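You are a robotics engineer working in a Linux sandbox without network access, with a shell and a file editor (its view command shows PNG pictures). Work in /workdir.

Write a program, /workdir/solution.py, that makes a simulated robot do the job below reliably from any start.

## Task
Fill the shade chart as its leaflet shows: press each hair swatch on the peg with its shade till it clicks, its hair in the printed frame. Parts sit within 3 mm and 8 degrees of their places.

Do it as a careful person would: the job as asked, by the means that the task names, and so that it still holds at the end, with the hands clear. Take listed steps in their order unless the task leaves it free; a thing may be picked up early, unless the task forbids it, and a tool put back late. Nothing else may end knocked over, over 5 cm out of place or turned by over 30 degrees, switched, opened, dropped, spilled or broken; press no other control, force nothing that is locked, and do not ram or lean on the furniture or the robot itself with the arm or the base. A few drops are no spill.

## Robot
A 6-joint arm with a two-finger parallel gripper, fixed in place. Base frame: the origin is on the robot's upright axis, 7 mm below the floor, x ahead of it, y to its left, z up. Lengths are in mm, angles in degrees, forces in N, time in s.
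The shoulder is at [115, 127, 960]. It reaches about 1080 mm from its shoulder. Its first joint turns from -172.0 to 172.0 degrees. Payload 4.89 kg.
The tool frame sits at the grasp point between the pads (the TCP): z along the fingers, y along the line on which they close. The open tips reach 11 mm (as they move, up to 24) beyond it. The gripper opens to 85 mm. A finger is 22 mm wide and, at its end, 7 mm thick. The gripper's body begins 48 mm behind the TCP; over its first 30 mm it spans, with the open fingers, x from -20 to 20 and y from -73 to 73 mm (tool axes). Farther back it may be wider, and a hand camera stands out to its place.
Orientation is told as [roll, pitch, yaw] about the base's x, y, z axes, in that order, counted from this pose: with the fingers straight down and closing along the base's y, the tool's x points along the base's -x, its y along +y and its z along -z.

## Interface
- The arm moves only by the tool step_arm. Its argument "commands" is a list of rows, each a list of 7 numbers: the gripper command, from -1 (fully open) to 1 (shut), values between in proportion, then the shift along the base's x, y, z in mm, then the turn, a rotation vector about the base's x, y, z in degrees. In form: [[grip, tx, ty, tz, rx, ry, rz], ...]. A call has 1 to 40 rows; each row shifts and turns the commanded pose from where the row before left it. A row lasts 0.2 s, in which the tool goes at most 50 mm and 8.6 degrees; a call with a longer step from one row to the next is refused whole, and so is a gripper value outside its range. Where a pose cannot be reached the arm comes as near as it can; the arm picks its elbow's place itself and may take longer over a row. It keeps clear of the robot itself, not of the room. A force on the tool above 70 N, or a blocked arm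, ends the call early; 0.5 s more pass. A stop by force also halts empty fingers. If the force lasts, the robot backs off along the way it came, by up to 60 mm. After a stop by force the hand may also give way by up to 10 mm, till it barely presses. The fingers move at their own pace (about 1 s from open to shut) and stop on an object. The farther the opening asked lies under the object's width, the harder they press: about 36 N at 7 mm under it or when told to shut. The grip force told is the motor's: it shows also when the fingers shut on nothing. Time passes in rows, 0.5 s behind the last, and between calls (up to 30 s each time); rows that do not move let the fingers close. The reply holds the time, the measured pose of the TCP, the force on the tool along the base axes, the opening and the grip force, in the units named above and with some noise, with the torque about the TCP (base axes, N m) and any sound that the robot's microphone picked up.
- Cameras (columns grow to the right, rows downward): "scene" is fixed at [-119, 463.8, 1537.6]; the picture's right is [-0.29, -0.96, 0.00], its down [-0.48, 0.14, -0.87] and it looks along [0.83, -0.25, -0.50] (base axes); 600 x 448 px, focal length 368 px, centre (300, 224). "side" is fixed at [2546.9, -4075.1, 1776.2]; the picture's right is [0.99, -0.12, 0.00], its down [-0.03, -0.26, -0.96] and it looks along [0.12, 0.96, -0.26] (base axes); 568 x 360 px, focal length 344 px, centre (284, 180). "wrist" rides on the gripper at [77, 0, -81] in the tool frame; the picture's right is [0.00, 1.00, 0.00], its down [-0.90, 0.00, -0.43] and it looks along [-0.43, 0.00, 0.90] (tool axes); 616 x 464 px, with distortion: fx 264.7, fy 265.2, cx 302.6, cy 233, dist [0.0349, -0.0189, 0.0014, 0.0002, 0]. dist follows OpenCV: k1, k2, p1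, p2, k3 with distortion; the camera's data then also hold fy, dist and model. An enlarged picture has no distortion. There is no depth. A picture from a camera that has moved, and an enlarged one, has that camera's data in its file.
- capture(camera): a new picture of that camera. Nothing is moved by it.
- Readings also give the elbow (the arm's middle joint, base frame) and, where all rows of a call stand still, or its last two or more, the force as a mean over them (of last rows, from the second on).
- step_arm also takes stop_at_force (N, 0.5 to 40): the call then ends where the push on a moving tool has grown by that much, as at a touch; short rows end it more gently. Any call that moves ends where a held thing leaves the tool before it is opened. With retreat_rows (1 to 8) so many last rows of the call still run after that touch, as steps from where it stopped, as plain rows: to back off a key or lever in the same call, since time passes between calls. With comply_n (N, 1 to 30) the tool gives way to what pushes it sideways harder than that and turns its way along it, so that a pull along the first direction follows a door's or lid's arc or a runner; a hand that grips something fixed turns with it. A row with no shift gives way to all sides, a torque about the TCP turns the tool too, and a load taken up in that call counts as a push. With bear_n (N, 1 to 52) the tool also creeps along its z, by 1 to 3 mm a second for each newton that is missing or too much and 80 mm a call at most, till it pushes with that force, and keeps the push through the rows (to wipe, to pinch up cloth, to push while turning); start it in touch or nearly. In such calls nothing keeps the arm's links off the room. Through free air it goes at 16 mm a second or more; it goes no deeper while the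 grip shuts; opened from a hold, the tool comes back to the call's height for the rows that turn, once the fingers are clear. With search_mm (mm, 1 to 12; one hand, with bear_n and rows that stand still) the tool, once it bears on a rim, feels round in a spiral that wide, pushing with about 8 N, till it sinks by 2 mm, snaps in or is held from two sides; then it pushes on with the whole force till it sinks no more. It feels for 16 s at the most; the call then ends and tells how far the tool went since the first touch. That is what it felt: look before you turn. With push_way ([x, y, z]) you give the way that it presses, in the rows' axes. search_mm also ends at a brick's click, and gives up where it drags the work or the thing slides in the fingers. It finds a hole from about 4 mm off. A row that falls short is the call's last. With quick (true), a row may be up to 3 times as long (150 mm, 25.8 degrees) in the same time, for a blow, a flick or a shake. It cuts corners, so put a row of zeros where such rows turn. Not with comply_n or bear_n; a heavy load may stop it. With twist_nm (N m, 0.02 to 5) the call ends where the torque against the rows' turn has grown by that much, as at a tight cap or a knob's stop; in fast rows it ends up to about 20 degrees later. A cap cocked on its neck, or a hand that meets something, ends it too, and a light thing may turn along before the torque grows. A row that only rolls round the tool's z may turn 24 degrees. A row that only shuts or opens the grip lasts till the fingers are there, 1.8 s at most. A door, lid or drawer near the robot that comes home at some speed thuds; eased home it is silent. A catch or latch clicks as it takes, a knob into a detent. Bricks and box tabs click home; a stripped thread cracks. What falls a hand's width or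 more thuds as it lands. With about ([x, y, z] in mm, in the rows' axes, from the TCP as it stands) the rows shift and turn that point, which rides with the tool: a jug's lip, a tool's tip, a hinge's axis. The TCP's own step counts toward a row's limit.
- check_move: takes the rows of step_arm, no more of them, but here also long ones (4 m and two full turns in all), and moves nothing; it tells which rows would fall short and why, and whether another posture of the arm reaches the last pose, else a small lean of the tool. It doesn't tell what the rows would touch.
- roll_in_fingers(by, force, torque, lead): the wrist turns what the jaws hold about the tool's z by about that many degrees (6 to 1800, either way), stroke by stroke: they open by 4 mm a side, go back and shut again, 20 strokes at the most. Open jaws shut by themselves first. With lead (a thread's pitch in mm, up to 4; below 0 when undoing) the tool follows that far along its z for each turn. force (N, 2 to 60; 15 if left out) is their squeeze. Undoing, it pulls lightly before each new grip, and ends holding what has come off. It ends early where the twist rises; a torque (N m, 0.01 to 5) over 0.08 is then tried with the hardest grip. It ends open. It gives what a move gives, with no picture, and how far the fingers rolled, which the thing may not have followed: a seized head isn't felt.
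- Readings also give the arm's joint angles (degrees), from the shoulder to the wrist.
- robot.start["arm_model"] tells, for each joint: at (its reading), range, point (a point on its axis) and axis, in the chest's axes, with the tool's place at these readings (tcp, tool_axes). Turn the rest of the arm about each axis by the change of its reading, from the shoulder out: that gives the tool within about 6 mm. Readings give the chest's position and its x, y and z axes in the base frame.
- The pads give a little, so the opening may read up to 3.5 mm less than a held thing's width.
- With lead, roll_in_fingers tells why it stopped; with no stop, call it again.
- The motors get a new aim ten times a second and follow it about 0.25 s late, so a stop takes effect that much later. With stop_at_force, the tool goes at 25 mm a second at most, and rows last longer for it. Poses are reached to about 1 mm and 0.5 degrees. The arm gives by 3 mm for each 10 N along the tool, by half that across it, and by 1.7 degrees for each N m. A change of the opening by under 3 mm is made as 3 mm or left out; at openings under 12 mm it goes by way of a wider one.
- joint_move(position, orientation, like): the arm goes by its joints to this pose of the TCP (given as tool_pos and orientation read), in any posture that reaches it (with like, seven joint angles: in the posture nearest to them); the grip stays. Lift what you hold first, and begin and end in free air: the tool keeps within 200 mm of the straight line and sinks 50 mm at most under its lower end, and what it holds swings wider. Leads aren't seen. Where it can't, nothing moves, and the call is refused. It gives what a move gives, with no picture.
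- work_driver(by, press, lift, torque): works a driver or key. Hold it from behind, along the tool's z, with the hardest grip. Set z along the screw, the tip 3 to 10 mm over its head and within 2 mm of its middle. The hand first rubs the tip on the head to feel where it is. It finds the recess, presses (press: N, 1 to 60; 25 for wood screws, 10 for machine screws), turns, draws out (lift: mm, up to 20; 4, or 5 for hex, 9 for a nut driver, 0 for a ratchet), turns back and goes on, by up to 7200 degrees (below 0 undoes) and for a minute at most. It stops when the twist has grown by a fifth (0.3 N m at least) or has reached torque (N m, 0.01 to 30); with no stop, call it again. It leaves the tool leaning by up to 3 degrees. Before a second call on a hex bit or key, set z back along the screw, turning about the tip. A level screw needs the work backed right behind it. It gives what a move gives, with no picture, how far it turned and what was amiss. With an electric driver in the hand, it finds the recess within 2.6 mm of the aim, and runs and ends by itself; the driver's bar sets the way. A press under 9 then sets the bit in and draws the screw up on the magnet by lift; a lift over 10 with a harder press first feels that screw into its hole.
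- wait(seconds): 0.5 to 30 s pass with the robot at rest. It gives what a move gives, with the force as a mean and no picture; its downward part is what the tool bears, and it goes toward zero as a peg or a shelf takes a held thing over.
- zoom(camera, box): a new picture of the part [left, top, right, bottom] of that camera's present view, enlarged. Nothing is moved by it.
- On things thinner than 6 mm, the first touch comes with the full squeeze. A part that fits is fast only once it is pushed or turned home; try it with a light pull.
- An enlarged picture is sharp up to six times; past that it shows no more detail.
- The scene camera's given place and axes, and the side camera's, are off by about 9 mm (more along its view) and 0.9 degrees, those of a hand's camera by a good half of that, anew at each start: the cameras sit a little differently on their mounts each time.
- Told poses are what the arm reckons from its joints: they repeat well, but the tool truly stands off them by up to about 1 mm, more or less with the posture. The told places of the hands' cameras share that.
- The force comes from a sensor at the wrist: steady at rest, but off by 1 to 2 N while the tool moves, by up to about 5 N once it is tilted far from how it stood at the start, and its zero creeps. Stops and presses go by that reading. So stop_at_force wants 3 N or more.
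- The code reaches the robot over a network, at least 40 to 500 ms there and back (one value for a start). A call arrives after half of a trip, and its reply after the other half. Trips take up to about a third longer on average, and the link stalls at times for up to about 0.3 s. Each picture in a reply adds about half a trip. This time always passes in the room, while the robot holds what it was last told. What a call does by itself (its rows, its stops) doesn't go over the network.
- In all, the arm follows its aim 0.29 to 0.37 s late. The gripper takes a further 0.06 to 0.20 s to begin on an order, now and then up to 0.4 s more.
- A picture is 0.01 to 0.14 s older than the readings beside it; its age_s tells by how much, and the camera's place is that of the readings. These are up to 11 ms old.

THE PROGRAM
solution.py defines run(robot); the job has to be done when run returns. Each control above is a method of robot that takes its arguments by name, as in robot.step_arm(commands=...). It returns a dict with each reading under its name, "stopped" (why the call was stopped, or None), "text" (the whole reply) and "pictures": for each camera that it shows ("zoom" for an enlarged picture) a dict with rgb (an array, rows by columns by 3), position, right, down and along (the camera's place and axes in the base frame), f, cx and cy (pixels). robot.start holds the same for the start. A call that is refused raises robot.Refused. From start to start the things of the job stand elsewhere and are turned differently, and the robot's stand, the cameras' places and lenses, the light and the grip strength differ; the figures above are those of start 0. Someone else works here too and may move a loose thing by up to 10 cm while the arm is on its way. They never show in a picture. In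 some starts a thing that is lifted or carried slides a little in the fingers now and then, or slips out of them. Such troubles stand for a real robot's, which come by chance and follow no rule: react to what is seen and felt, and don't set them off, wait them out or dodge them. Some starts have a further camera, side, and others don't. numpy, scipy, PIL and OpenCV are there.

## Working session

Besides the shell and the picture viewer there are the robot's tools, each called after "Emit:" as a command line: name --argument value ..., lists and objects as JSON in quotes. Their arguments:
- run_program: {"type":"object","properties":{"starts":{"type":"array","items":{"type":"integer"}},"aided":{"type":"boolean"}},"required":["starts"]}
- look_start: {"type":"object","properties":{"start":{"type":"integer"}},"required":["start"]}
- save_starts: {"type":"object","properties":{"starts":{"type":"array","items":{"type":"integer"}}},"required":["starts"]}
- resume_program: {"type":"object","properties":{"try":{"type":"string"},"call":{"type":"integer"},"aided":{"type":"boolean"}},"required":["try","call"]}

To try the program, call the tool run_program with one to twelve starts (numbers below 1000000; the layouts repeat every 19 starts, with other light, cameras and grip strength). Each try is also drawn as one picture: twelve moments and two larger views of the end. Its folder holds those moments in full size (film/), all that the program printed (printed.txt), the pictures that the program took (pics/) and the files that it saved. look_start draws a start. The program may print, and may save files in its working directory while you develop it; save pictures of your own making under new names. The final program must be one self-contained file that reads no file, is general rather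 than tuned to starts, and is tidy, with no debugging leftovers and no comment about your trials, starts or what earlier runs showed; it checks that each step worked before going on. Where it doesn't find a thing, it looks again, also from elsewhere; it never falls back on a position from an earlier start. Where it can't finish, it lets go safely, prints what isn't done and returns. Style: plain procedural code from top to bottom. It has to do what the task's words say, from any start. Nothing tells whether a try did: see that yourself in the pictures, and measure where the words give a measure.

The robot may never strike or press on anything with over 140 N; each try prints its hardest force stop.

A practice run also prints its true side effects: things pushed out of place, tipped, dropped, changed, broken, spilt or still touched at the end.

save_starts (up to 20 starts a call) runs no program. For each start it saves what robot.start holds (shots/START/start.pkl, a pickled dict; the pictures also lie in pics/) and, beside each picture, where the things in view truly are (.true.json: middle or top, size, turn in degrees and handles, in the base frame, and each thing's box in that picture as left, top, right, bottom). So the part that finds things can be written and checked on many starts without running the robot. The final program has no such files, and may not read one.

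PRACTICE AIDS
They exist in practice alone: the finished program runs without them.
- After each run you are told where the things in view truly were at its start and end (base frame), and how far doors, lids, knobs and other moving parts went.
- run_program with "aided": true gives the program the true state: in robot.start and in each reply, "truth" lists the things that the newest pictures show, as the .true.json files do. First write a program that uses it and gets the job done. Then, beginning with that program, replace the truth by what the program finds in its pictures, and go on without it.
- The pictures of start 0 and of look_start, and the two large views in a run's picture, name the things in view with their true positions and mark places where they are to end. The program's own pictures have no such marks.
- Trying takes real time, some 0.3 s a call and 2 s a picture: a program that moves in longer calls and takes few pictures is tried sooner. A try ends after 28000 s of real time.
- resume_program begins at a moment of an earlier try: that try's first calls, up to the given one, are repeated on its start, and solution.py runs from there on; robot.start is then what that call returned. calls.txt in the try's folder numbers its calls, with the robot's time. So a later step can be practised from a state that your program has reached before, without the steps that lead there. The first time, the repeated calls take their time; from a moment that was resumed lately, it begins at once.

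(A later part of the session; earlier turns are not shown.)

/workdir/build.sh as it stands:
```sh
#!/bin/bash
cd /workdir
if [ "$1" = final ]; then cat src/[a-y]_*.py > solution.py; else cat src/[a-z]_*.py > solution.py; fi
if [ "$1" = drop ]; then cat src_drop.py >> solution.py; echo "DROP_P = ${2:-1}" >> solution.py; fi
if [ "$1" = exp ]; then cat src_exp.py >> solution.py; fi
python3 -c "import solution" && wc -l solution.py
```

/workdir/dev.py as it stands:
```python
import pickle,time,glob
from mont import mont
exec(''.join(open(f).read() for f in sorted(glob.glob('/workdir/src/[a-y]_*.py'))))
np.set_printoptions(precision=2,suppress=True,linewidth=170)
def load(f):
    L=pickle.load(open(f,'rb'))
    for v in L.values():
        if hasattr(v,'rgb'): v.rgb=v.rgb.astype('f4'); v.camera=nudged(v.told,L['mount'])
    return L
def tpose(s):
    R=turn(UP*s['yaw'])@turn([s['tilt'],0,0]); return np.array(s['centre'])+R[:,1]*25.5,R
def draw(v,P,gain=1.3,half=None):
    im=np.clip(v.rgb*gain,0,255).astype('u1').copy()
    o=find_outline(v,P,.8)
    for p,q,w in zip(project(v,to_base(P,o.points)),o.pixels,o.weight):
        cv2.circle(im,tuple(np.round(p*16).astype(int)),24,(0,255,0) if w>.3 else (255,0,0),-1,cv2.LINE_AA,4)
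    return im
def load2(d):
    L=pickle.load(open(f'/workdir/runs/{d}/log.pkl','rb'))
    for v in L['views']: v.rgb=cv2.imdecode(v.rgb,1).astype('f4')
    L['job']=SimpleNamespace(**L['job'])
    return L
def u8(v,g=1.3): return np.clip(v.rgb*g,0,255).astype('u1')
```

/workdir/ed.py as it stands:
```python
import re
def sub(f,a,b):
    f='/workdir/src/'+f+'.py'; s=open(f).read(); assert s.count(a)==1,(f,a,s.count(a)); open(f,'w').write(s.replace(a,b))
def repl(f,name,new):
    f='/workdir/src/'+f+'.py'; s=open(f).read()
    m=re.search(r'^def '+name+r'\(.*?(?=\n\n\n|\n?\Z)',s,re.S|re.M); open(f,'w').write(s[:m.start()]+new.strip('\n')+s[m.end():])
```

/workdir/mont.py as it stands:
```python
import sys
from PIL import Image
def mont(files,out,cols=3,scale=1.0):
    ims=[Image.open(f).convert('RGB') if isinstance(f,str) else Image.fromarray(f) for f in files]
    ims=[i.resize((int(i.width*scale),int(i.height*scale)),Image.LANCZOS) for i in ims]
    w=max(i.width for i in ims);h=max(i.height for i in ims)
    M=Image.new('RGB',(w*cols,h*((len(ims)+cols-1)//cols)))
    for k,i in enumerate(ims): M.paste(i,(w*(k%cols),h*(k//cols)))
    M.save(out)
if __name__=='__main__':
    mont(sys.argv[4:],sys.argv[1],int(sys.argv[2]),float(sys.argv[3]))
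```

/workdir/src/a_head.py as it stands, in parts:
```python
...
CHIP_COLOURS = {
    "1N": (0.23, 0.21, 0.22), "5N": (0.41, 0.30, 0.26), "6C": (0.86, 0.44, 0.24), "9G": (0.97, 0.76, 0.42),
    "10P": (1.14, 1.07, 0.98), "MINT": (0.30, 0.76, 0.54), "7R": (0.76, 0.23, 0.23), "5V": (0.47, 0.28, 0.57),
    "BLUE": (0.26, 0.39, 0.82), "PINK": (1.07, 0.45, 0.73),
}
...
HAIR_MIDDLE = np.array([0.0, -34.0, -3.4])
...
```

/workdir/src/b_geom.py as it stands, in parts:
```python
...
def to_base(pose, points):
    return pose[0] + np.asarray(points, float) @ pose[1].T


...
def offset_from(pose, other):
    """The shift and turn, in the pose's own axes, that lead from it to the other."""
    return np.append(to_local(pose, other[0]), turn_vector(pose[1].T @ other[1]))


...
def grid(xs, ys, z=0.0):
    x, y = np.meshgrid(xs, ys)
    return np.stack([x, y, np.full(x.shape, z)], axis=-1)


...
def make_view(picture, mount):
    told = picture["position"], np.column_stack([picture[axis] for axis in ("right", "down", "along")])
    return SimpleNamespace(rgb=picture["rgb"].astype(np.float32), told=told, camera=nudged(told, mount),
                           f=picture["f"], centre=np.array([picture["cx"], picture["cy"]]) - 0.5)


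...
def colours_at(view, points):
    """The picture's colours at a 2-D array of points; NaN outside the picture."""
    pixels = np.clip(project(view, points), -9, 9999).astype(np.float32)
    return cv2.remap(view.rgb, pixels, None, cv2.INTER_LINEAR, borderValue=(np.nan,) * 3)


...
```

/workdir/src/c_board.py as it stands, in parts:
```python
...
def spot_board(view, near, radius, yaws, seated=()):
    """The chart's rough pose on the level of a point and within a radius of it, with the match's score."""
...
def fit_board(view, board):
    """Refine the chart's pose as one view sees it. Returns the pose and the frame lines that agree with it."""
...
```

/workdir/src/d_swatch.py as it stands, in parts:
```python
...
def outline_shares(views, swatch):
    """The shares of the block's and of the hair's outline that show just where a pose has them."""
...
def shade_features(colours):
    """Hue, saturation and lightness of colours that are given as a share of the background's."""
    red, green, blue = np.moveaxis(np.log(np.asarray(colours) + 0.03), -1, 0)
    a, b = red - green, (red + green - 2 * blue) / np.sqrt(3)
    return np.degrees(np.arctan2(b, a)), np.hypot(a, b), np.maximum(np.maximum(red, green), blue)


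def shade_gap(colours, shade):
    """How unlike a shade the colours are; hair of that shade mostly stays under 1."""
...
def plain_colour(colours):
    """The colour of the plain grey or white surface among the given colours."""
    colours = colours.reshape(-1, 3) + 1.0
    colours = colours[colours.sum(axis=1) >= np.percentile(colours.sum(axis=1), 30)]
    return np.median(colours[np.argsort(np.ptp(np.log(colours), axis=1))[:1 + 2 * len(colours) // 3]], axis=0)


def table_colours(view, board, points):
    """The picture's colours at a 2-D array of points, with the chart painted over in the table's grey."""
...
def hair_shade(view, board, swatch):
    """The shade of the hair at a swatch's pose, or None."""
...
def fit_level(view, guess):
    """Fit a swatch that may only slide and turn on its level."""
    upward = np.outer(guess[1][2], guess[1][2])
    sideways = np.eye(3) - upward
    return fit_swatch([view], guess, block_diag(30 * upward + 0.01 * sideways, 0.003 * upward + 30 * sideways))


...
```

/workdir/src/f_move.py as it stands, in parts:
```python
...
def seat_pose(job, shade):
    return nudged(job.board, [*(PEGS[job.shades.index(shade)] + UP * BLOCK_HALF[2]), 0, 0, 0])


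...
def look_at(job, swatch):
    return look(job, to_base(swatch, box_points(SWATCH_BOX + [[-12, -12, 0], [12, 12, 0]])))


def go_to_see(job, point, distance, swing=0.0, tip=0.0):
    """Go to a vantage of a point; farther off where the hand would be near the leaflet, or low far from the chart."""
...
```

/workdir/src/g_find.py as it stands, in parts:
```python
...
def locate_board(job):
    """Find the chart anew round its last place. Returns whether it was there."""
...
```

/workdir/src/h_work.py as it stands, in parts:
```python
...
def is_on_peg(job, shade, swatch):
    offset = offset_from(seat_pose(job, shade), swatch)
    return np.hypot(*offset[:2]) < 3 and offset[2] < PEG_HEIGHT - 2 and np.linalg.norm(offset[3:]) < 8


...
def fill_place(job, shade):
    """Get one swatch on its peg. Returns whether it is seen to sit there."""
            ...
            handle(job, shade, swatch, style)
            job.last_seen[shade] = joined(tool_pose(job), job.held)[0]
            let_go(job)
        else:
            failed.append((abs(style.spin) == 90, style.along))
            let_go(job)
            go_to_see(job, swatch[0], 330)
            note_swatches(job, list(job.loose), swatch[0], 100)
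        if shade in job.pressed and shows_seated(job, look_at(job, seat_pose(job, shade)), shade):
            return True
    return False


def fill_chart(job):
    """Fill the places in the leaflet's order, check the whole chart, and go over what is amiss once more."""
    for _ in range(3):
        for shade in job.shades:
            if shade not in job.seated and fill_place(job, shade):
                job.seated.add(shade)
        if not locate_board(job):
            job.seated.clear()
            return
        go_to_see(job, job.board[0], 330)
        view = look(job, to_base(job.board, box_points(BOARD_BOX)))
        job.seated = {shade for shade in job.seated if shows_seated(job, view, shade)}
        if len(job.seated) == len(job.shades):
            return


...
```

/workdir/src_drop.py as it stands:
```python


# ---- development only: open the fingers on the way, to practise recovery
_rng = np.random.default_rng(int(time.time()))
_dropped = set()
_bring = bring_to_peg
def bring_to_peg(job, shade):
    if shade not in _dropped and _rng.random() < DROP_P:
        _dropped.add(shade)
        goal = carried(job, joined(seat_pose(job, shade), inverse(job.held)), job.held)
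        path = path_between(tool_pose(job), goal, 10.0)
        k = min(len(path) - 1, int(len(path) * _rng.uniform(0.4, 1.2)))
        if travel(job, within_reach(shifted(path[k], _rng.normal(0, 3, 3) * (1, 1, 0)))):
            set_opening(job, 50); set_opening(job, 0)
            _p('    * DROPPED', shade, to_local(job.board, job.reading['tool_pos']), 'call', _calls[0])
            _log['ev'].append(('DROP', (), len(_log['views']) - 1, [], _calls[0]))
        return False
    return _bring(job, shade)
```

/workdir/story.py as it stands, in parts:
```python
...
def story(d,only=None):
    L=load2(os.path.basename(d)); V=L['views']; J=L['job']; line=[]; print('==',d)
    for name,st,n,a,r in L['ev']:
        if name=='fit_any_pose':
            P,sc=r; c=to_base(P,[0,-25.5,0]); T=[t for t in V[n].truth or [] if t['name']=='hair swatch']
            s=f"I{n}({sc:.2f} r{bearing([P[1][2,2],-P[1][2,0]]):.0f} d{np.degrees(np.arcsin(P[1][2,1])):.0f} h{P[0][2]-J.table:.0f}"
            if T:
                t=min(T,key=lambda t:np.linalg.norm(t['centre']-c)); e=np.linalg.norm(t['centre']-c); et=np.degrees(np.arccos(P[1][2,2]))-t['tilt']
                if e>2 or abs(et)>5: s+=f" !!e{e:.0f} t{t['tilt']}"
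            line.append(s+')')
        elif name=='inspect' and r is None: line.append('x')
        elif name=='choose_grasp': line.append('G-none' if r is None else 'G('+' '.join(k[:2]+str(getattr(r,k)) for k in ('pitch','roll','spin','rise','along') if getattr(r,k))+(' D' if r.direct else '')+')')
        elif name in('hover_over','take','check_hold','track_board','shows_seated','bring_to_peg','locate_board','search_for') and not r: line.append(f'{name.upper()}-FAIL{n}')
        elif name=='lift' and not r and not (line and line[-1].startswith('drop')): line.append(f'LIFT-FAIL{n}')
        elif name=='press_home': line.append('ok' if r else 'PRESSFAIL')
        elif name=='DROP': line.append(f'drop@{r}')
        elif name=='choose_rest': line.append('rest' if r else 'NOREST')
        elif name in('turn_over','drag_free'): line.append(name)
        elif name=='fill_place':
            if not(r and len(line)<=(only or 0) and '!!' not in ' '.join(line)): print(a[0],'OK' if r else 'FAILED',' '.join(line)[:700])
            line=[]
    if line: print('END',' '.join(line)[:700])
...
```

Emit:
run_program --starts '[0,14,15,16]'

```text
start 0: the program ran to its end; ended at 489 s after 249 calls; force stops 0; side effects: none; picture: runs/016_start0/film.png
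truly, at the start (base frame, mm): shade chart board middle [725.0, 353.0, 758.0], turned -40.0 degrees; hair swatch middle [795.0, 98.0, 756.0], turned 171.0 degrees; hair swatch middle [528.0, 402.0, 756.0], turned -20.0 degrees; hair swatch middle [845.0, 183.0, 756.0], turned -68.0 degrees; hair swatch middle [438.0, 359.0, 756.0], turned -20.0 degrees; hair swatch middle [917.0, 102.0, 756.0], turned 109.0 degrees; hair swatch middle [668.0, 159.0, 756.0], turned -107.0 degrees; hair swatch middle [606.0, 508.0, 756.0], turned -11.0 degrees; hair swatch middle [671.0, 648.0, 756.0], turned -9.0 degrees; hair swatch middle [953.0, 252.0, 756.0], turned 91.0 degrees; hair swatch middle [573.0, 597.0, 756.0], turned 89.0 degrees
truly, at the end (base frame, mm): shade chart board middle [724.0, 349.0, 758.0], turned -39.0 degrees; hair swatch middle [670.0, 441.0, 770.0], turned -39.0 degrees; hair swatch middle [709.0, 409.0, 770.0], turned -39.0 degrees; hair swatch middle [747.0, 378.0, 770.0], turned -39.0 degrees; hair swatch middle [786.0, 346.0, 770.0], turned -39.0 degrees; hair swatch middle [825.0, 315.0, 770.0], turned -40.0 degrees; hair swatch middle [609.0, 367.0, 770.0], turned -40.0 degrees; hair swatch middle [648.0, 335.0, 770.0], turned -39.0 degrees; hair swatch middle [687.0, 303.0, 770.0], turned -39.0 degrees; hair swatch middle [726.0, 272.0, 770.0], turned -39.0 degrees; hair swatch middle [764.0, 240.0, 770.0], turned -39.0 degrees; shade chart leaflet middle [901.0, 509.0, 880.0], turned -38.0 degrees
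The chart is filled.

start 14: the program ran to its end; ended at 405 s after 251 calls; force stops 0; side effects: none; picture: runs/016_start14/film.png
truly, at the start (base frame, mm): shade chart board middle [671.0, -86.0, 744.0], turned -128.0 degrees; hair swatch middle [485.0, -206.0, 742.0], turned -4.0 degrees; hair swatch middle [624.0, 109.0, 742.0], turned -31.0 degrees; hair swatch middle [399.0, -139.0, 742.0], turned 149.0 degrees; hair swatch middle [662.0, 198.0, 742.0], turned 113.0 degrees; hair swatch middle [515.0, 12.0, 742.0], turned -80.0 degrees; hair swatch middle [547.0, -408.0, 742.0], turned -110.0 degrees; hair swatch middle [857.0, 117.0, 742.0], turned 66.0 degrees; hair swatch middle [768.0, 95.0, 742.0], turned -37.0 degrees; hair swatch middle [440.0, -378.0, 742.0], turned -90.0 degrees; hair swatch middle [756.0, 193.0, 742.0], turned 53.0 degrees
truly, at the end (base frame, mm): shade chart board middle [665.0, -92.0, 744.0], turned -129.0 degrees; hair swatch middle [756.0, -36.0, 756.0], turned -129.0 degrees; hair swatch middle [725.0, -75.0, 756.0], turned -129.0 degrees; hair swatch middle [694.0, -115.0, 756.0], turned -128.0 degrees; hair swatch middle [663.0, -154.0, 756.0], turned -128.0 degrees; hair swatch middle [631.0, -193.0, 756.0], turned -128.0 degrees; hair swatch middle [681.0, 24.0, 756.0], turned -129.0 degrees; hair swatch middle [650.0, -15.0, 756.0], turned -130.0 degrees; hair swatch middle [619.0, -54.0, 756.0], turned -129.0 degrees; hair swatch middle [588.0, -94.0, 756.0], turned -129.0 degrees; hair swatch middle [556.0, -133.0, 756.0], turned -128.0 degrees; shade chart leaflet middle [839.0, -257.0, 866.0], turned -127.0 degrees
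Not done: 5N

start 15: the program ran to its end; ended at 572 s after 267 calls; force stops 0; side effects: none; picture: runs/016_start15/film.png
truly, at the start (base frame, mm): shade chart board middle [432.0, 634.0, 755.0], turned -8.0 degrees; hair swatch middle [689.0, 577.0, 753.0], turned 125.0 degrees; hair swatch middle [252.0, 738.0, 753.0], turned 92.0 degrees; hair swatch middle [502.0, 436.0, 753.0], turned -30.0 degrees; hair swatch middle [253.0, 482.0, 753.0], turned -171.0 degrees; hair swatch middle [779.0, 528.0, 753.0], turned 166.0 degrees; hair swatch middle [626.0, 632.0, 753.0], turned 161.0 degrees; hair swatch middle [201.0, 857.0, 753.0], turned 158.0 degrees; hair swatch middle [193.0, 656.0, 753.0], turned -35.0 degrees; hair swatch middle [426.0, 454.0, 753.0], turned 158.0 degrees; hair swatch middle [156.0, 514.0, 753.0], turned 154.0 degrees
truly, at the end (base frame, mm): shade chart board middle [434.0, 627.0, 755.0], turned -8.0 degrees; hair swatch middle [340.0, 677.0, 767.0], turned -7.0 degrees; hair swatch middle [390.0, 670.0, 767.0], turned -8.0 degrees; hair swatch middle [439.0, 663.0, 767.0], turned -7.0 degrees; hair swatch middle [489.0, 656.0, 767.0], turned -8.0 degrees; hair swatch middle [538.0, 650.0, 767.0], turned -8.0 degrees; hair swatch middle [327.0, 582.0, 767.0], turned -8.0 degrees; hair swatch middle [377.0, 575.0, 767.0], turned -8.0 degrees; hair swatch middle [426.0, 568.0, 767.0], turned -8.0 degrees; hair swatch middle [476.0, 561.0, 767.0], turned -8.0 degrees; hair swatch middle [526.0, 555.0, 767.0], turned -7.0 degrees; shade chart leaflet middle [483.0, 868.0, 877.0], turned -6.0 degrees
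The chart is filled.

start 16: the program ran to its end; ended at 499 s after 246 calls; force stops 0; side effects: none; picture: runs/016_start16/film.png
truly, at the start (base frame, mm): shade chart board middle [253.0, 671.0, 747.0], turned 2.0 degrees; hair swatch middle [439.0, 784.0, 745.0], turned -35.0 degrees; hair swatch middle [79.0, 763.0, 745.0], turned -174.0 degrees; hair swatch middle [483.0, 678.0, 745.0], turned 9.0 degrees; hair swatch middle [63.0, 497.0, 745.0], turned -12.0 degrees; hair swatch middle [363.0, 496.0, 745.0], turned 126.0 degrees; hair swatch middle [5.0, 651.0, 745.0], turned 20.0 degrees; hair swatch middle [79.0, 646.0, 745.0], turned 18.0 degrees; hair swatch middle [-12.0, 558.0, 745.0], turned -138.0 degrees
truly, at the end (base frame, mm): shade chart board middle [257.0, 665.0, 747.0], turned 1.0 degrees; hair swatch middle [157.0, 700.0, 760.0], turned 1.0 degrees; hair swatch middle [207.0, 701.0, 760.0], turned 1.0 degrees; hair swatch middle [257.0, 702.0, 760.0], turned 1.0 degrees; hair swatch middle [307.0, 702.0, 760.0], turned 1.0 degrees; hair swatch middle [357.0, 703.0, 760.0], turned 2.0 degrees; hair swatch middle [158.0, 604.0, 760.0], turned 0.0 degrees; hair swatch middle [208.0, 605.0, 760.0], turned 1.0 degrees; hair swatch middle [258.0, 606.0, 760.0], turned 1.0 degrees; hair swatch middle [308.0, 606.0, 760.0], turned 1.0 degrees; hair swatch middle [358.0, 607.0, 760.0], turned 1.0 degrees; shade chart leaflet middle [233.0, 923.0, 869.0], turned 2.0 degrees
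Not done: 5N, 7R
```

```bash
cd /workdir && ls runs/016_start16/pics | tail -4; cat $(ls runs/016_start16/pics/*.json | tail -1) | head -c 600; python3 mont.py pics/fin.png 2 1.0 $(for s in 14 16; do ls runs/016_start$s/pics/*.png | tail -1; done)
```

```text
286_zoom.json
286_zoom.png
288_zoom.json
288_zoom.png
{"position": [238.7, 603.6, 1075.2], "right": [-0.9602, 0.2792, 0.0014], "down": [0.253, 0.8682, 0.427], "along": [0.1179, 0.4104, -0.9043], "f": 479.2, "cx": 329.4, "cy": 398.8, "age_s": 0.023}
```

View /workdir/pics/fin.png

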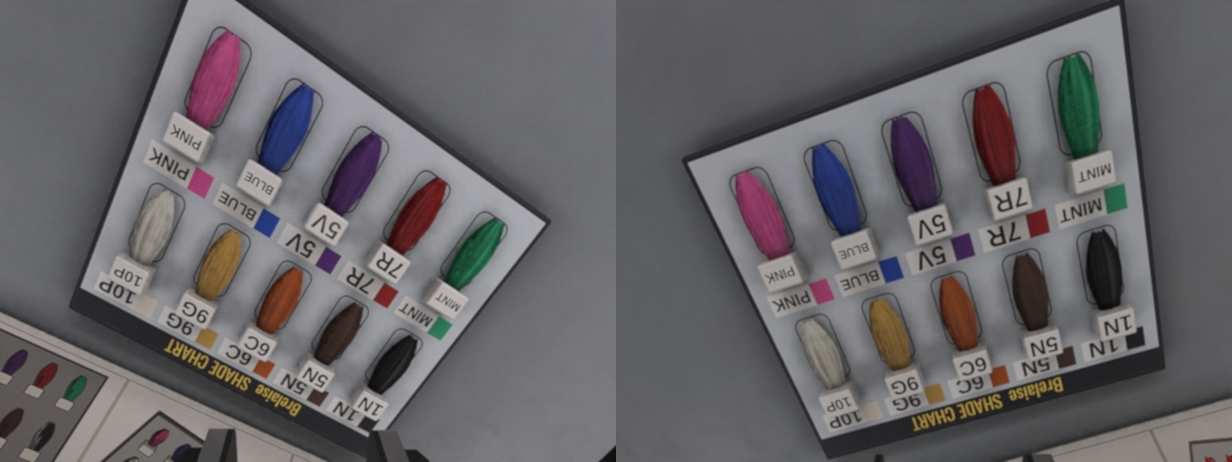

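```bash
cd /workdir && cat > t14.py <<'EOF'
from dev import *
import json
from PIL import Image
for s,b in ((14,(665,-92,751,-129)),(16,(257,665,754,1))):
    f=sorted(glob.glob(f'runs/016_start{s}/pics/*.png'))[-1]; j={k:np.array(v) for k,v in json.load(open(f[:-3]+'json')).items()}; j['rgb']=np.array(Image.open(f))[...,:3]
    v=make_view(j,np.zeros(6)); B,sc=spot_board(v,np.array(b[:3],float),30,[b[3]],list(CHIP_COLOURS)); B,l=fit_board(v,B); print(sc,len(l[0]))
    J=SimpleNamespace(board=B,shades=list(CHIP_COLOURS))
    for sh in J.shades:
        P,sc=fit_level(v,seat_pose(J,sh)); 
        hair = colours_at(v, to_base(P, HAIR_MIDDLE + grid(np.arange(-3.0, 4.0), np.arange(-14.0, 8.0))))
        around = to_base(P, HAIR_MIDDLE) + grid(*[np.arange(-45.0, 46.0, 3.0)] * 2); g=plain_colour(table_colours(v, B, around))
        c=np.nanmedian(hair,axis=(0,1))/g
        print(sh,np.array(outline_shares([v],P)),offset_from(seat_pose(J,sh),P)[[0,1,5]],hair_shade(v,B,P),g,np.array(shade_features(c)),np.array(shade_features(CHIP_COLOURS[sh])),round(shade_gap(c,sh),2))
EOF
python3 t14.py
```

```text
0.8209027051925659 58
1N [0.85 0.94] [ 0.38 -0.3  -0.23] 1N [91.64 91.23 93.1 ] [ 8.94  0.05 -1.07] [-0.66  0.08 -1.35] 0.44
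5N [0.85 0.41] [ 0.19 -0.51  0.59] 5N [90.13 90.21 92.67] [47.44  0.39 -0.47] [47.62  0.43 -0.82] 0.3
6C [0.9  0.59] [-0.17 -0.04 -0.24] 6C [89.01 88.89 90.91] [56.28  1.21  0.34] [57.67  1.19 -0.12] 0.47
9G [0.96 0.66] [-0.11 -0.25 -0.58] 9G [88.63 88.26 90.27] [72.75  0.9   0.43] [73.3   0.82  0.  ] 0.49
10P [0.79 0.83] [-0.24 -0.27  0.14] 10P [90.58 90.29 92.34] [74.1   0.11  0.5 ] [65.31  0.15  0.16] 0.53
MINT [0.9  0.55] [ 0.16 -0.25 -1.33] MINT [91.14 91.19 93.24] [-171.33    0.99   -0.01] [-171.72    0.88   -0.24] 0.35
7R [0.92 0.55] [-0.   -0.27 -2.37] 7R [91.19 91.34 93.73] [29.74  1.28  0.04] [30.    1.28 -0.24] 0.07
5V [0.85 0.55] [-0.1  -0.27 -1.7 ] 5V [89.01 89.1  91.55] [-46.7    0.65  -0.11] [-45.5    0.68  -0.51] 0.38
BLUE [1.   0.59] [-0.02 -0.23  0.48] BLUE [89.6  88.87 91.34] [-106.98    1.      0.22] [-109.82    1.09   -0.16] 0.47
PINK [1.   0.94] [-0.2  -0.25  0.23] PINK [89.59 88.15 89.63] [-4.86  0.83  0.52] [-3.58  0.83  0.1 ] 0.41
0.8340053558349609 60
1N [0.85 0.84] [ 0.51 -2.45 -0.49] 1N [78.33 78.94 80.83] [23.3   0.06 -0.96] [-0.66  0.08 -1.35] 0.45
5N [0.58 0.51] [ 0.3  -2.85  0.04] 5N [76.83 77.35 79.22] [47.51  0.39 -0.38] [47.62  0.43 -0.82] 0.47
6C [0.92 0.45] [-0.18 -2.53 -1.03] 6C [76.4  76.93 78.53] [55.68  1.16  0.38] [57.67  1.19 -0.12] 0.58
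9G [0.77 0.81] [-0.55 -2.23  0.12] 9G [77.78 78.12 79.73] [72.44  0.87  0.43] [73.3   0.82  0.  ] 0.44
10P [0.73 0.92] [-0.77 -2.63  0.85] 10P [81.8  82.11 83.35] [73.52  0.12  0.51] [65.31  0.15  0.16] 0.44
MINT [0.83 0.61] [ 0.23 -1.84 -1.53] MINT [78.16 79.41 81.16] [-172.35    0.96    0.04] [-171.72    0.88   -0.24] 0.25
7R [0.6  0.53] [ 0.08 -2.05 -1.25] 7R [74.37 74.39 76.32] [30.45  1.25  0.18] [30.    1.28 -0.24] 0.37
5V [0.98 0.57] [-0.02 -1.8  -0.8 ] 5V [75.13 75.71 77.38] [-46.44   0.64  -0.05] [-45.5    0.68  -0.51] 0.5
BLUE [0.85 0.59] [-0.41 -2.06  1.1 ] BLUE [76.26 76.12 78.72] [-106.87    0.96    0.24] [-109.82    1.09   -0.16] 0.57
PINK [0.92 0.86] [-0.68 -2.07  0.33] PINK [78.96 78.51 80.88] [-2.81  0.85  0.57] [-3.58  0.83  0.1 ] 0.5
```

```bash
cd /workdir && python3 - <<'EOF'
from ed import *
repl('h_work','shows_seated','''
def shows_seated(job, shade):
    """Whether a picture shows the swatch of a shade on its peg, with its hair in the frame."""
    view = look_at(job, seat_pose(job, shade))
    swatch, score = fit_level(view, seat_pose(job, shade))
    return score > 0.6 and is_on_peg(job, shade, swatch) and hair_shade(view, job.board, swatch) == shade
''')
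sub('h_work','shows_seated(job, look_at(job, seat_pose(job, shade)), shade)','shows_seated(job, shade)')
repl('h_work','fill_chart','''
def fill_places(job):
    for shade in job.shades:
        if shade not in job.seated and fill_place(job, shade):
            job.seated.add(shade)


def check_chart(job):
    """Look at all the places once more. Returns whether each has its swatch."""
    locate_board(job)
    go_to_see(job, job.board[0], 300)
    job.seated = {shade for shade in job.seated if shows_seated(job, shade)}
    return len(job.seated) == len(job.shades)


def fill_chart(job):
    """Fill the places in the leaflet's order, then go over what is still amiss."""
    fill_places(job)
    for _ in range(2):
        if check_chart(job):
            return
        fill_places(job)
''')
s=open('story.py').read()
s=s.replace('s=f"I{n}({sc:.2f} r','bs,hs=outline_shares(V[n-1:n+1],P); s=f"I{n}({bs*100:.0f}/{hs*100:.0f} r')
open('story.py','w').write(s)
EOF
./build.sh drop 1
```

```text
1379 solution.py
```

Emit:
run_program --starts '[0,14,15,16]' --aided true

```text
start 0: the program ran to its end; ended at 1129 s after 577 calls; force stops 0; side effects: none; picture: runs/017_start0/film.png
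truly, at the start (base frame, mm): shade chart board middle [725.0, 353.0, 758.0], turned -40.0 degrees; hair swatch middle [795.0, 98.0, 756.0], turned 171.0 degrees; hair swatch middle [528.0, 402.0, 756.0], turned -20.0 degrees; hair swatch middle [845.0, 183.0, 756.0], turned -68.0 degrees; hair swatch middle [438.0, 359.0, 756.0], turned -20.0 degrees; hair swatch middle [917.0, 102.0, 756.0], turned 109.0 degrees; hair swatch middle [668.0, 159.0, 756.0], turned -107.0 degrees; hair swatch middle [606.0, 508.0, 756.0], turned -11.0 degrees; hair swatch middle [671.0, 648.0, 756.0], turned -9.0 degrees; hair swatch middle [953.0, 252.0, 756.0], turned 91.0 degrees; hair swatch middle [573.0, 597.0, 756.0], turned 89.0 degrees
truly, at the end (base frame, mm): shade chart board middle [723.0, 346.0, 758.0], turned -39.0 degrees; hair swatch middle [669.0, 438.0, 770.0], turned -39.0 degrees; hair swatch middle [707.0, 406.0, 770.0], turned -39.0 degrees; hair swatch middle [746.0, 375.0, 770.0], turned -40.0 degrees; hair swatch middle [785.0, 343.0, 770.0], turned -38.0 degrees; hair swatch middle [823.0, 311.0, 770.0], turned -39.0 degrees; hair swatch middle [607.0, 363.0, 770.0], turned -40.0 degrees; hair swatch middle [646.0, 332.0, 770.0], turned -40.0 degrees; hair swatch middle [686.0, 300.0, 770.0], turned -39.0 degrees; hair swatch middle [724.0, 269.0, 770.0], turned -39.0 degrees; hair swatch middle [763.0, 237.0, 770.0], turned -40.0 degrees; shade chart leaflet middle [901.0, 509.0, 880.0], turned -38.0 degrees
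The chart is filled.

start 14: the program ran to its end; ended at 949 s after 558 calls; force stops 0; side effects: none; picture: runs/017_start14/film.png
truly, at the start (base frame, mm): shade chart board middle [671.0, -86.0, 744.0], turned -128.0 degrees; hair swatch middle [485.0, -206.0, 742.0], turned -4.0 degrees; hair swatch middle [624.0, 109.0, 742.0], turned -31.0 degrees; hair swatch middle [399.0, -139.0, 742.0], turned 149.0 degrees; hair swatch middle [662.0, 198.0, 742.0], turned 113.0 degrees; hair swatch middle [515.0, 12.0, 742.0], turned -80.0 degrees; hair swatch middle [547.0, -408.0, 742.0], turned -110.0 degrees; hair swatch middle [857.0, 117.0, 742.0], turned 66.0 degrees; hair swatch middle [768.0, 95.0, 742.0], turned -37.0 degrees; hair swatch middle [440.0, -378.0, 742.0], turned -90.0 degrees; hair swatch middle [756.0, 193.0, 742.0], turned 53.0 degrees
truly, at the end (base frame, mm): shade chart board middle [662.0, -88.0, 744.0], turned -130.0 degrees; hair swatch middle [754.0, -35.0, 756.0], turned -130.0 degrees; hair swatch middle [722.0, -74.0, 756.0], turned -130.0 degrees; hair swatch middle [690.0, -112.0, 756.0], turned -130.0 degrees; hair swatch middle [657.0, -150.0, 756.0], turned -130.0 degrees; hair swatch middle [625.0, -189.0, 756.0], turned -129.0 degrees; hair swatch middle [680.0, 26.0, 756.0], turned -130.0 degrees; hair swatch middle [648.0, -12.0, 756.0], turned -130.0 degrees; hair swatch middle [616.0, -50.0, 756.0], turned -130.0 degrees; hair swatch middle [584.0, -88.0, 756.0], turned -130.0 degrees; hair swatch middle [552.0, -127.0, 756.0], turned -130.0 degrees; shade chart leaflet middle [839.0, -257.0, 866.0], turned -127.0 degrees
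The chart is filled.

start 15: the program ran to its end; ended at 1191 s after 569 calls; force stops 0; side effects: none; picture: runs/017_start15/film.png
truly, at the start (base frame, mm): shade chart board middle [432.0, 634.0, 755.0], turned -8.0 degrees; hair swatch middle [689.0, 577.0, 753.0], turned 125.0 degrees; hair swatch middle [252.0, 738.0, 753.0], turned 92.0 degrees; hair swatch middle [502.0, 436.0, 753.0], turned -30.0 degrees; hair swatch middle [253.0, 482.0, 753.0], turned -171.0 degrees; hair swatch middle [779.0, 528.0, 753.0], turned 166.0 degrees; hair swatch middle [626.0, 632.0, 753.0], turned 161.0 degrees; hair swatch middle [201.0, 857.0, 753.0], turned 158.0 degrees; hair swatch middle [193.0, 656.0, 753.0], turned -35.0 degrees; hair swatch middle [426.0, 454.0, 753.0], turned 158.0 degrees; hair swatch middle [156.0, 514.0, 753.0], turned 154.0 degrees
truly, at the end (base frame, mm): shade chart board middle [433.0, 629.0, 755.0], turned -7.0 degrees; hair swatch middle [338.0, 678.0, 767.0], turned -7.0 degrees; hair swatch middle [388.0, 672.0, 767.0], turned -7.0 degrees; hair swatch middle [437.0, 666.0, 767.0], turned -8.0 degrees; hair swatch middle [487.0, 659.0, 767.0], turned -8.0 degrees; hair swatch middle [537.0, 653.0, 767.0], turned -7.0 degrees; hair swatch middle [326.0, 583.0, 767.0], turned -7.0 degrees; hair swatch middle [376.0, 576.0, 767.0], turned -7.0 degrees; hair swatch middle [425.0, 570.0, 767.0], turned -7.0 degrees; hair swatch middle [475.0, 564.0, 767.0], turned -7.0 degrees; hair swatch middle [525.0, 558.0, 767.0], turned -7.0 degrees; shade chart leaflet middle [483.0, 868.0, 877.0], turned -6.0 degrees
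The chart is filled.

start 16: the program ran to its end; ended at 1248 s after 583 calls; force stops 0; side effects: none; picture: runs/017_start16/film.png
truly, at the start (base frame, mm): shade chart board middle [253.0, 671.0, 747.0], turned 2.0 degrees; hair swatch middle [439.0, 784.0, 745.0], turned -35.0 degrees; hair swatch middle [79.0, 763.0, 745.0], turned -174.0 degrees; hair swatch middle [483.0, 678.0, 745.0], turned 9.0 degrees; hair swatch middle [63.0, 497.0, 745.0], turned -12.0 degrees; hair swatch middle [363.0, 496.0, 745.0], turned 126.0 degrees; hair swatch middle [5.0, 651.0, 745.0], turned 20.0 degrees; hair swatch middle [79.0, 646.0, 745.0], turned 18.0 degrees; hair swatch middle [-12.0, 558.0, 745.0], turned -138.0 degrees
truly, at the end (base frame, mm): shade chart board middle [253.0, 667.0, 747.0], turned 1.0 degrees; hair swatch middle [153.0, 701.0, 760.0], turned 1.0 degrees; hair swatch middle [202.0, 702.0, 760.0], turned 0.0 degrees; hair swatch middle [253.0, 703.0, 760.0], turned 1.0 degrees; hair swatch middle [303.0, 704.0, 760.0], turned 1.0 degrees; hair swatch middle [353.0, 705.0, 760.0], turned 1.0 degrees; hair swatch middle [154.0, 605.0, 760.0], turned 0.0 degrees; hair swatch middle [205.0, 606.0, 760.0], turned 1.0 degrees; hair swatch middle [254.0, 607.0, 760.0], turned 1.0 degrees; hair swatch middle [305.0, 609.0, 760.0], turned 1.0 degrees; hair swatch middle [354.0, 609.0, 760.0], turned 1.0 degrees; shade chart leaflet middle [233.0, 923.0, 869.0], turned 2.0 degrees
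The chart is filled.
```

```bash
cd /workdir && python3 story.py 017 6
```

```text
== runs/017_start0
5N OK G( D) drop@82 I39(99/97 r179 d12 h10) G() rest I43(100/98 r-180 d12 h10) turn_over I48(100/95 r-1 d1 h9) G( D) ok
6C OK G( D) TAKE-FAIL53 I59(100/96 r0 d2 h9) G( D) drop@166 I63(98/82 r-110 d10 h29) G(ri14) rest I67(100/97 r-1 d2 h9) G( D) ok
9G OK G( D) drop@216 I75(98/81 r-91 d1 h25) G(ro10 ri14) rest I79(99/97 r-0 d2 h9) G( D) ok SHOWS_SEATED-FAIL83 I86(95/98 r-1 d-0 h23)
10P OK G( D) drop@275 I92(100/92 r-180 d-9 h10) G() rest I96(100/97 r-180 d12 h11) turn_over I101(99/96 r-1 d1 h9) G( D) ok
5V OK G(pi-6 ro-20) rest I125(100/100 r0 d2 h9) G( D) drop@430 I129(100/100 r-0 d10 h29) G( D) ok
BLUE OK G(sp-8 D) drop@463 I137(100/97 r11 d16 h20) G(ri8) rest I141(100/99 r-0 d2 h9) G( D) ok
PINK OK G( D) drop@513 I149(100/99 r14 d-8 h34) G(ri8) rest I153(100/77 r0 d1 h9) G( D) ok SHOWS_SEATED-FAIL157 I160(98/98 r-1 d0 h22)
== runs/017_start14
5N OK G( D) drop@77 I35(93/90 r22 d6 h27) G(ro5 ri8) rest I39(100/98 r-1 d2 h9) G( D) ok
6C OK G( D) HOVER_OVER-FAIL44 I47(100/95 r1 d3 h9) G( D) drop@135 I51(92/62 r-90 d2 h26) G(ro5 ri14) rest I55(100/95 r-0 d2 h9) G( D) ok
9G OK G( D) drop@185 I63(95/79 r-91 d2 h26) G(pi3 ro5 ri14) rest I67(100/99 r0 d2 h9) G( D) ok
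10P OK G( D) drop@235 I75(95/92 r0 d2 h22) G(ri8 D) ok SHOWS_SEATED-FAIL79 I82(90/93 r-0 d-0 h23)
MINT OK G( D) drop@276 I88(98/96 r-1 d2 h23) G(ri10.5) rest I92(95/96 r-1 d1 h9) G( D) ok
7R OK G( D) drop@326 I100(99/59 r-91 d-29 h15) G(ri10) NOREST rest I104(99/79 r-91 d2 h12) G(ri10) rest I108(99/97 r-0 d2 h9) G( D) ok
5V OK G( D) drop@394 I116(95/90 r-24 d8 h28) G(pi-18 sp90 ri10.5) rest I120(96/95 r-1 d1 h9) G( D) ok
BLUE OK G( D) drop@444 I128(99/95 r-0 d1 h9) G(al-10) rest I132(94/87 r-0 d1 h9) G( D) ok SHOWS_SEATED-FAIL136 I139(81/91 r-0 d-1 h21)
PINK OK G( D) drop@503 I145(95/94 r2 d3 h23) G(sp8 ri10.5) rest I149(100/94 r-0 d2 h9) G( D) ok
== runs/017_start15
5N OK G( D) drop@89 I44(100/96 r-20 d-21 h15) G(ri10.5) rest I48(100/98 r-1 d2 h9) G( D) ok
6C OK G( D) drop@139 I56(99/80 r-91 d2 h26) G(ro5 ri14) rest I60(100/96 r0 d2 h9) G( D) ok
9G OK G( D) drop@189 I68(97/97 r2 d5 h24) G( D) ok SHOWS_SEATED-FAIL70 I73(97/99 r-1 d-0 h23)
10P OK G( D) drop@226 I79(100/93 r-180 d12 h10) G(ri10.5) rest I83(100/97 r180 d12 h10) turn_over I88(100/95 r-0 d2 h9) G( D) ok
MINT OK G( D) drop@299 I96(89/82 r-88 d2 h25 !!e2 t90) G(ri10) rest I100(100/96 r-1 d1 h8) G( D) ok
BLUE OK G( D) drop@414 I124(94/94 r-0 d2 h22) G(sp90 ri10.5) rest I128(100/98 r0 d1 h8) G( D) ok
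PINK OK G(sp180) rest I136(100/92 r-0 d2 h9) G( D) drop@482 I140(91/93 r-0 d1 h23) G(sp90 ri10.5) rest I144(100/77 r0 d1 h9) G( D) ok
== runs/017_start16
1N OK G(pi9 D) TAKE-FAIL29 I33(100/94 r1 d2 h8) G(pi6 al10) rest I37(99/81 r0 d1 h9) G( D) drop@86 I41(38/45 r154 d-11 h6 !!e93 t2) x x I46(80/68 r87 d1 h26) G(ri10) rest I50(100/89 r-0 d2 h8) G( D) ok
5N OK G( D) drop@146 I58(96/94 r-1 d-19 h25) G(sp-8 D) PRESSFAIL I64(97/96 r-3 d5 h25) G( D) ok
6C OK G( D) drop@194 I70(94/96 r24 d7 h27) G(ro5 ri8) rest I74(100/92 r0 d1 h8) G( D) ok
9G OK G( D) drop@244 I82(98/95 r-1 d2 h23) G(ri10.5) rest I86(100/89 r-0 d1 h9) G( D) ok
10P OK G(pi-6 D) drop@294 I94(98/81 r-91 d1 h26) G(ri10) rest I98(100/93 r-1 d1 h9) G( D) ok
MINT OK G(pi-3 D) drop@344 I106(96/97 r-20 d7 h27) G(ri8) rest I110(100/93 r-0 d2 h8) G( D) ok
7R OK G( D) drop@394 I118(86/58 r90 d3 h25) x I121(96/66 r90 d3 h25) G(ro10 ri14) rest I125(99/93 r0 d2 h9) G( D) ok
5V OK G( D) drop@450 I133(86/70 r-89 d1 h26) G(pi-6 ri14) rest I137(97/98 r-1 d1 h9) G( D) ok
PINK OK G( D) drop@528 I151(100/95 r-24 d8 h28) G(pi-15 ro-5 sp90 ri10.5) rest I155(100/78 r0 d1 h9) G( D) ok
```

```bash
cd /workdir && grep -B2 "shows_seated.*False" runs/017*/out.txt | cut -c6-260; grep -B7 "press_home.*False" runs/017_start16/out.txt | cut -c1-260; python3 - <<'EOF'
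from dev import *
ims=[]
for d in ('017_start0','017_start14','017_start15','017_start16'):
    L=load2(d); V=L['views']; E=L['ev']
    for i,(name,st,n,a,r) in enumerate(E):
        if name=='shows_seated' and not r and len(ims)<4: ims.append(draw(V[n],[e for e in E[:i] if e[0]=='fit_level'][-1][4][0]))
        if name=='fit_any_pose' and d=='017_start16' and n in(118,46): ims+=[draw(V[n-1],r[0]),draw(V[n],r[0])]
mont(ims,'pics/to.png',4,.75)
EOF
```

```text
017_start0/out.txt-  press_home  9G -> True [0.0s]
017_start0/out.txt-    fit_level view83 <[802.  368.8 770.5] y50.9 up[0. 0. 1.]> -> (<[800.8 365.9 770.5] y50.7 up[-0.  0.  1.]>, 1.00) [0.0s]
017_start0/out.txt:  shows_seated  9G -> False [0.0s]

017_start0/out.txt-  press_home  PINK -> True [0.0s]
017_start0/out.txt-    fit_level view157 <[776.6 254.8 770.5] y50.3 up[0. 0. 1.]> -> (<[778.6 257.  770.5] y50.0 up[ 0. -0.  1.]>, 0.97) [0.0s]
017_start0/out.txt:  shows_seated  PINK -> False [0.0s]

017_start14/out.txt-  press_home  10P -> True [0.0s]
017_start14/out.txt-    fit_level view79 <[ 652.9 -205.   756.5] y-39.1 up[0. 0. 1.]> -> (<[ 649.2 -205.   756.5] y-39.5 up[-0.  0.  1.]>, 0.96) [0.0s]
017_start14/out.txt:  shows_seated  10P -> False [0.0s]

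017_start14/out.txt-  press_home  BLUE -> True [0.0s]
017_start14/out.txt-    fit_level view136 <[ 607.7 -105.1  756.5] y-39.7 up[0. 0. 1.]> -> (<[ 604.4 -104.2  756.5] y-40.1 up[-0.  0.  1.]>, 0.98) [0.0s]
017_start14/out.txt:  shows_seated  BLUE -> False [0.0s]

017_start15/out.txt-  press_home  9G -> True [0.0s]
017_start15/out.txt-    fit_level view70 <[490.6 687.4 767.1] y82.1 up[0. 0. 1.]> -> (<[488.4 684.  767.1] y80.6 up[-0.  0.  1.]>, 1.00) [0.0s]
017_start15/out.txt:  shows_seated  9G -> False [0.0s]

017_start15/out.txt-locate_board  -> True [0.5s]
017_start15/out.txt-  fit_level view151 <[379.  604.4 767.1] y82.6 up[0. 0. 1.]> -> (<[378.2 601.4 767.1] y83.1 up[0. 0. 1.]>, 0.79) [0.0s]
017_start15/out.txt:shows_seated  7R -> False [0.0s]

017_start15/out.txt-locate_board  -> True [0.5s]
017_start15/out.txt-  fit_level view168 <[378.9 604.2 767.1] y82.7 up[0. 0. 1.]> -> (<[378.  601.3 767.1] y83.0 up[0. 0. 1.]>, 0.78) [0.0s]
017_start15/out.txt:shows_seated  7R -> False [0.0s]
  hover_over  5N <[176.8 713.4 761.4] y9.1 up[ 0.01 -0.32  0.95]> {'pitch': 0.0, 'roll': 0.0, 'spin': -8.0, 'rise': 0.0, 'along': 0.0, 'opening': 36.0, 'direct': 1.0} -> <[176.8 713.4 761.4] y8.7 up[ 0.01 -0.32  0.95]> [0.0s]
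  take  <[176.8 713.4 761.4] y8.7 up[ 0.01 -0.32  0.95]> {'pitch': 0.0, 'roll': 0.0, 'spin': -8.0, 'rise': 0.0, 'along': 0.0, 'opening': 36.0, 'direct': 1.0} -> True [0.0s]
  lift  -> True [0.0s]
    check_hold  -> True [0.0s]
    track_board  view61 <[252.9 670.3 750.8] y91.7 up[0. 0. 1.]> -> True [0.0s]
  bring_to_peg  5N -> True [0.1s]
    * call 165 349.4 [202.4, 724.3, 776.2] [0.0, -17.1, 90.1] [-0.9, -1.6, 6.2] 24.0 41.7 ['the tool went since the first touch: [0.0, -2.1, -3.5]', 'stopped in row 10: it sank and bears again, or is held from two sides; the commanded pose is now the measured 
  press_home  5N -> False [0.0s]
```

View /workdir/pics/to.png

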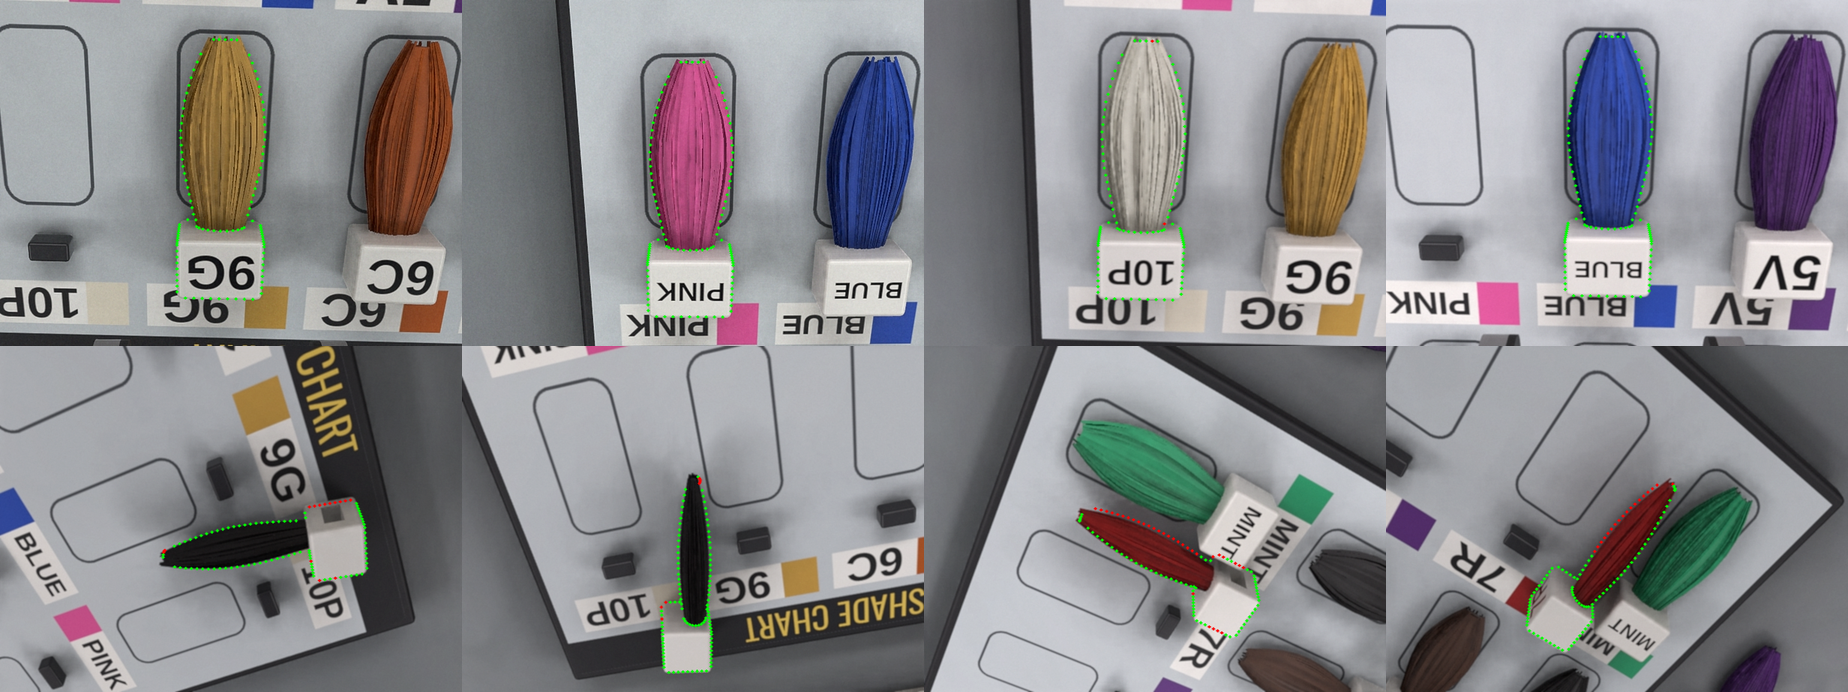

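```bash
cd /workdir && grep -h "heard: snap" runs/01[3457]*/out.txt | grep -oE "first touch: \[[^]]*\]" | python3 -c "
import sys,numpy as np
A=np.array([eval(l.split(': ')[1]) for l in sys.stdin]); print(len(A)); r=np.hypot(A[:,0],A[:,1])
print(np.histogram(A[:,2],np.arange(-10,1,1.)));print(np.histogram(r,np.arange(0,6,.5)))"; grep -h "heard: snap" runs/017_start0/out.txt | cut -c1-170; sed -n 60,75p runs/016_start0/calls.txt
```

```text
189
(array([  0,   0,   2,   2,  23,   0,   0,   1, 155,   6]), array([-10.,  -9.,  -8.,  -7.,  -6.,  -5.,  -4.,  -3.,  -2.,  -1.,   0.]))
(array([23, 47, 42, 26, 24, 10,  9,  5,  2,  1,  0]), array([0. , 0.5, 1. , 1.5, 2. , 2.5, 3. , 3.5, 4. , 4.5, 5. , 5.5]))
  * call 70 129.9 [687.9, 466.4, 785.3] [0.2, 0.1, 50.4] [0.5, 0.0, 0.0] 32.0 0.1 ['heard: snap']
    * call 136 263.8 [724.4, 432.3, 787.2] [0.6, 0.1, 51.0] [-0.2, 0.9, 1.1] 24.1 35.9 ['the tool went since the first touch: [-1.3, -1.6, -1.2]', 'heard: snap', 'stopped
    * call 203 390.4 [763.5, 400.5, 787.4] [-0.1, 1.3, 50.2] [-0.6, 0.0, 2.8] 24.1 35.6 ['the tool went since the first touch: [0.1, -0.2, -1.2]', 'heard: snap', 'stopped
    * call 253 490.4 [801.2, 366.3, 786.9] [0.0, 1.4, 51.5] [0.0, 0.5, 2.2] 24.1 35.9 ['the tool went since the first touch: [-1.7, -2.9, -1.1]', 'heard: snap', 'stopped 
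    * call 335 666.6 [839.8, 334.0, 786.8] [0.0, 1.1, 50.5] [-0.2, -0.4, 2.9] 24.1 36.3 ['the tool went since the first touch: [-0.1, 0.5, -1.1]', 'heard: snap', 'stopped
    * call 367 724.9 [624.1, 386.8, 788.2] [0.5, 1.2, 49.9] [0.6, 0.8, 1.8] 24.1 35.8 ['the tool went since the first touch: [-0.2, -1.3, -1.3]', 'heard: snap', 'stopped 
    * call 399 784.9 [668.1, 361.7, 793.8] [-0.3, 19.7, 50.0] [-0.5, 0.1, 1.3] 24.1 35.9 ['the tool went since the first touch: [-0.5, -0.3, -1.2]', 'heard: snap', 'stopp
  * call 451 906.4 [702.3, 322.5, 786.8] [0.1, 8.8, 50.5] [0.8, 0.2, -0.3] 32.0 0.1 ['heard: snap']
    * call 500 1002.7 [738.7, 287.0, 786.8] [0.3, 1.3, 49.9] [-0.1, -0.2, 5.6] 24.1 35.8 ['the tool went since the first touch: [-0.3, -2.4, -1.1]', 'heard: snap', 'stopp
    * call 550 1101.9 [779.5, 257.7, 786.3] [0.1, 1.4, 50.0] [-0.1, 0.5, 3.7] 24.1 35.6 ['the tool went since the first touch: [2.4, 2.9, -1.2]', 'heard: snap', 'stopped 
60 97.4 s step_arm
61 97.6 s zoom
62 99.5 s step_arm
63 99.7 s zoom
64 101.1 s step_arm
65 103.6 s step_arm
66 105.3 s step_arm
67 107.0 s step_arm
68 108.9 s step_arm
69 109.1 s zoom
70 109.5 s zoom
71 111.5 s step_arm
72 119.5 s step_arm
73 121.5 s step_arm
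74 123.0 s step_arm
75 124.8 s step_arm
```

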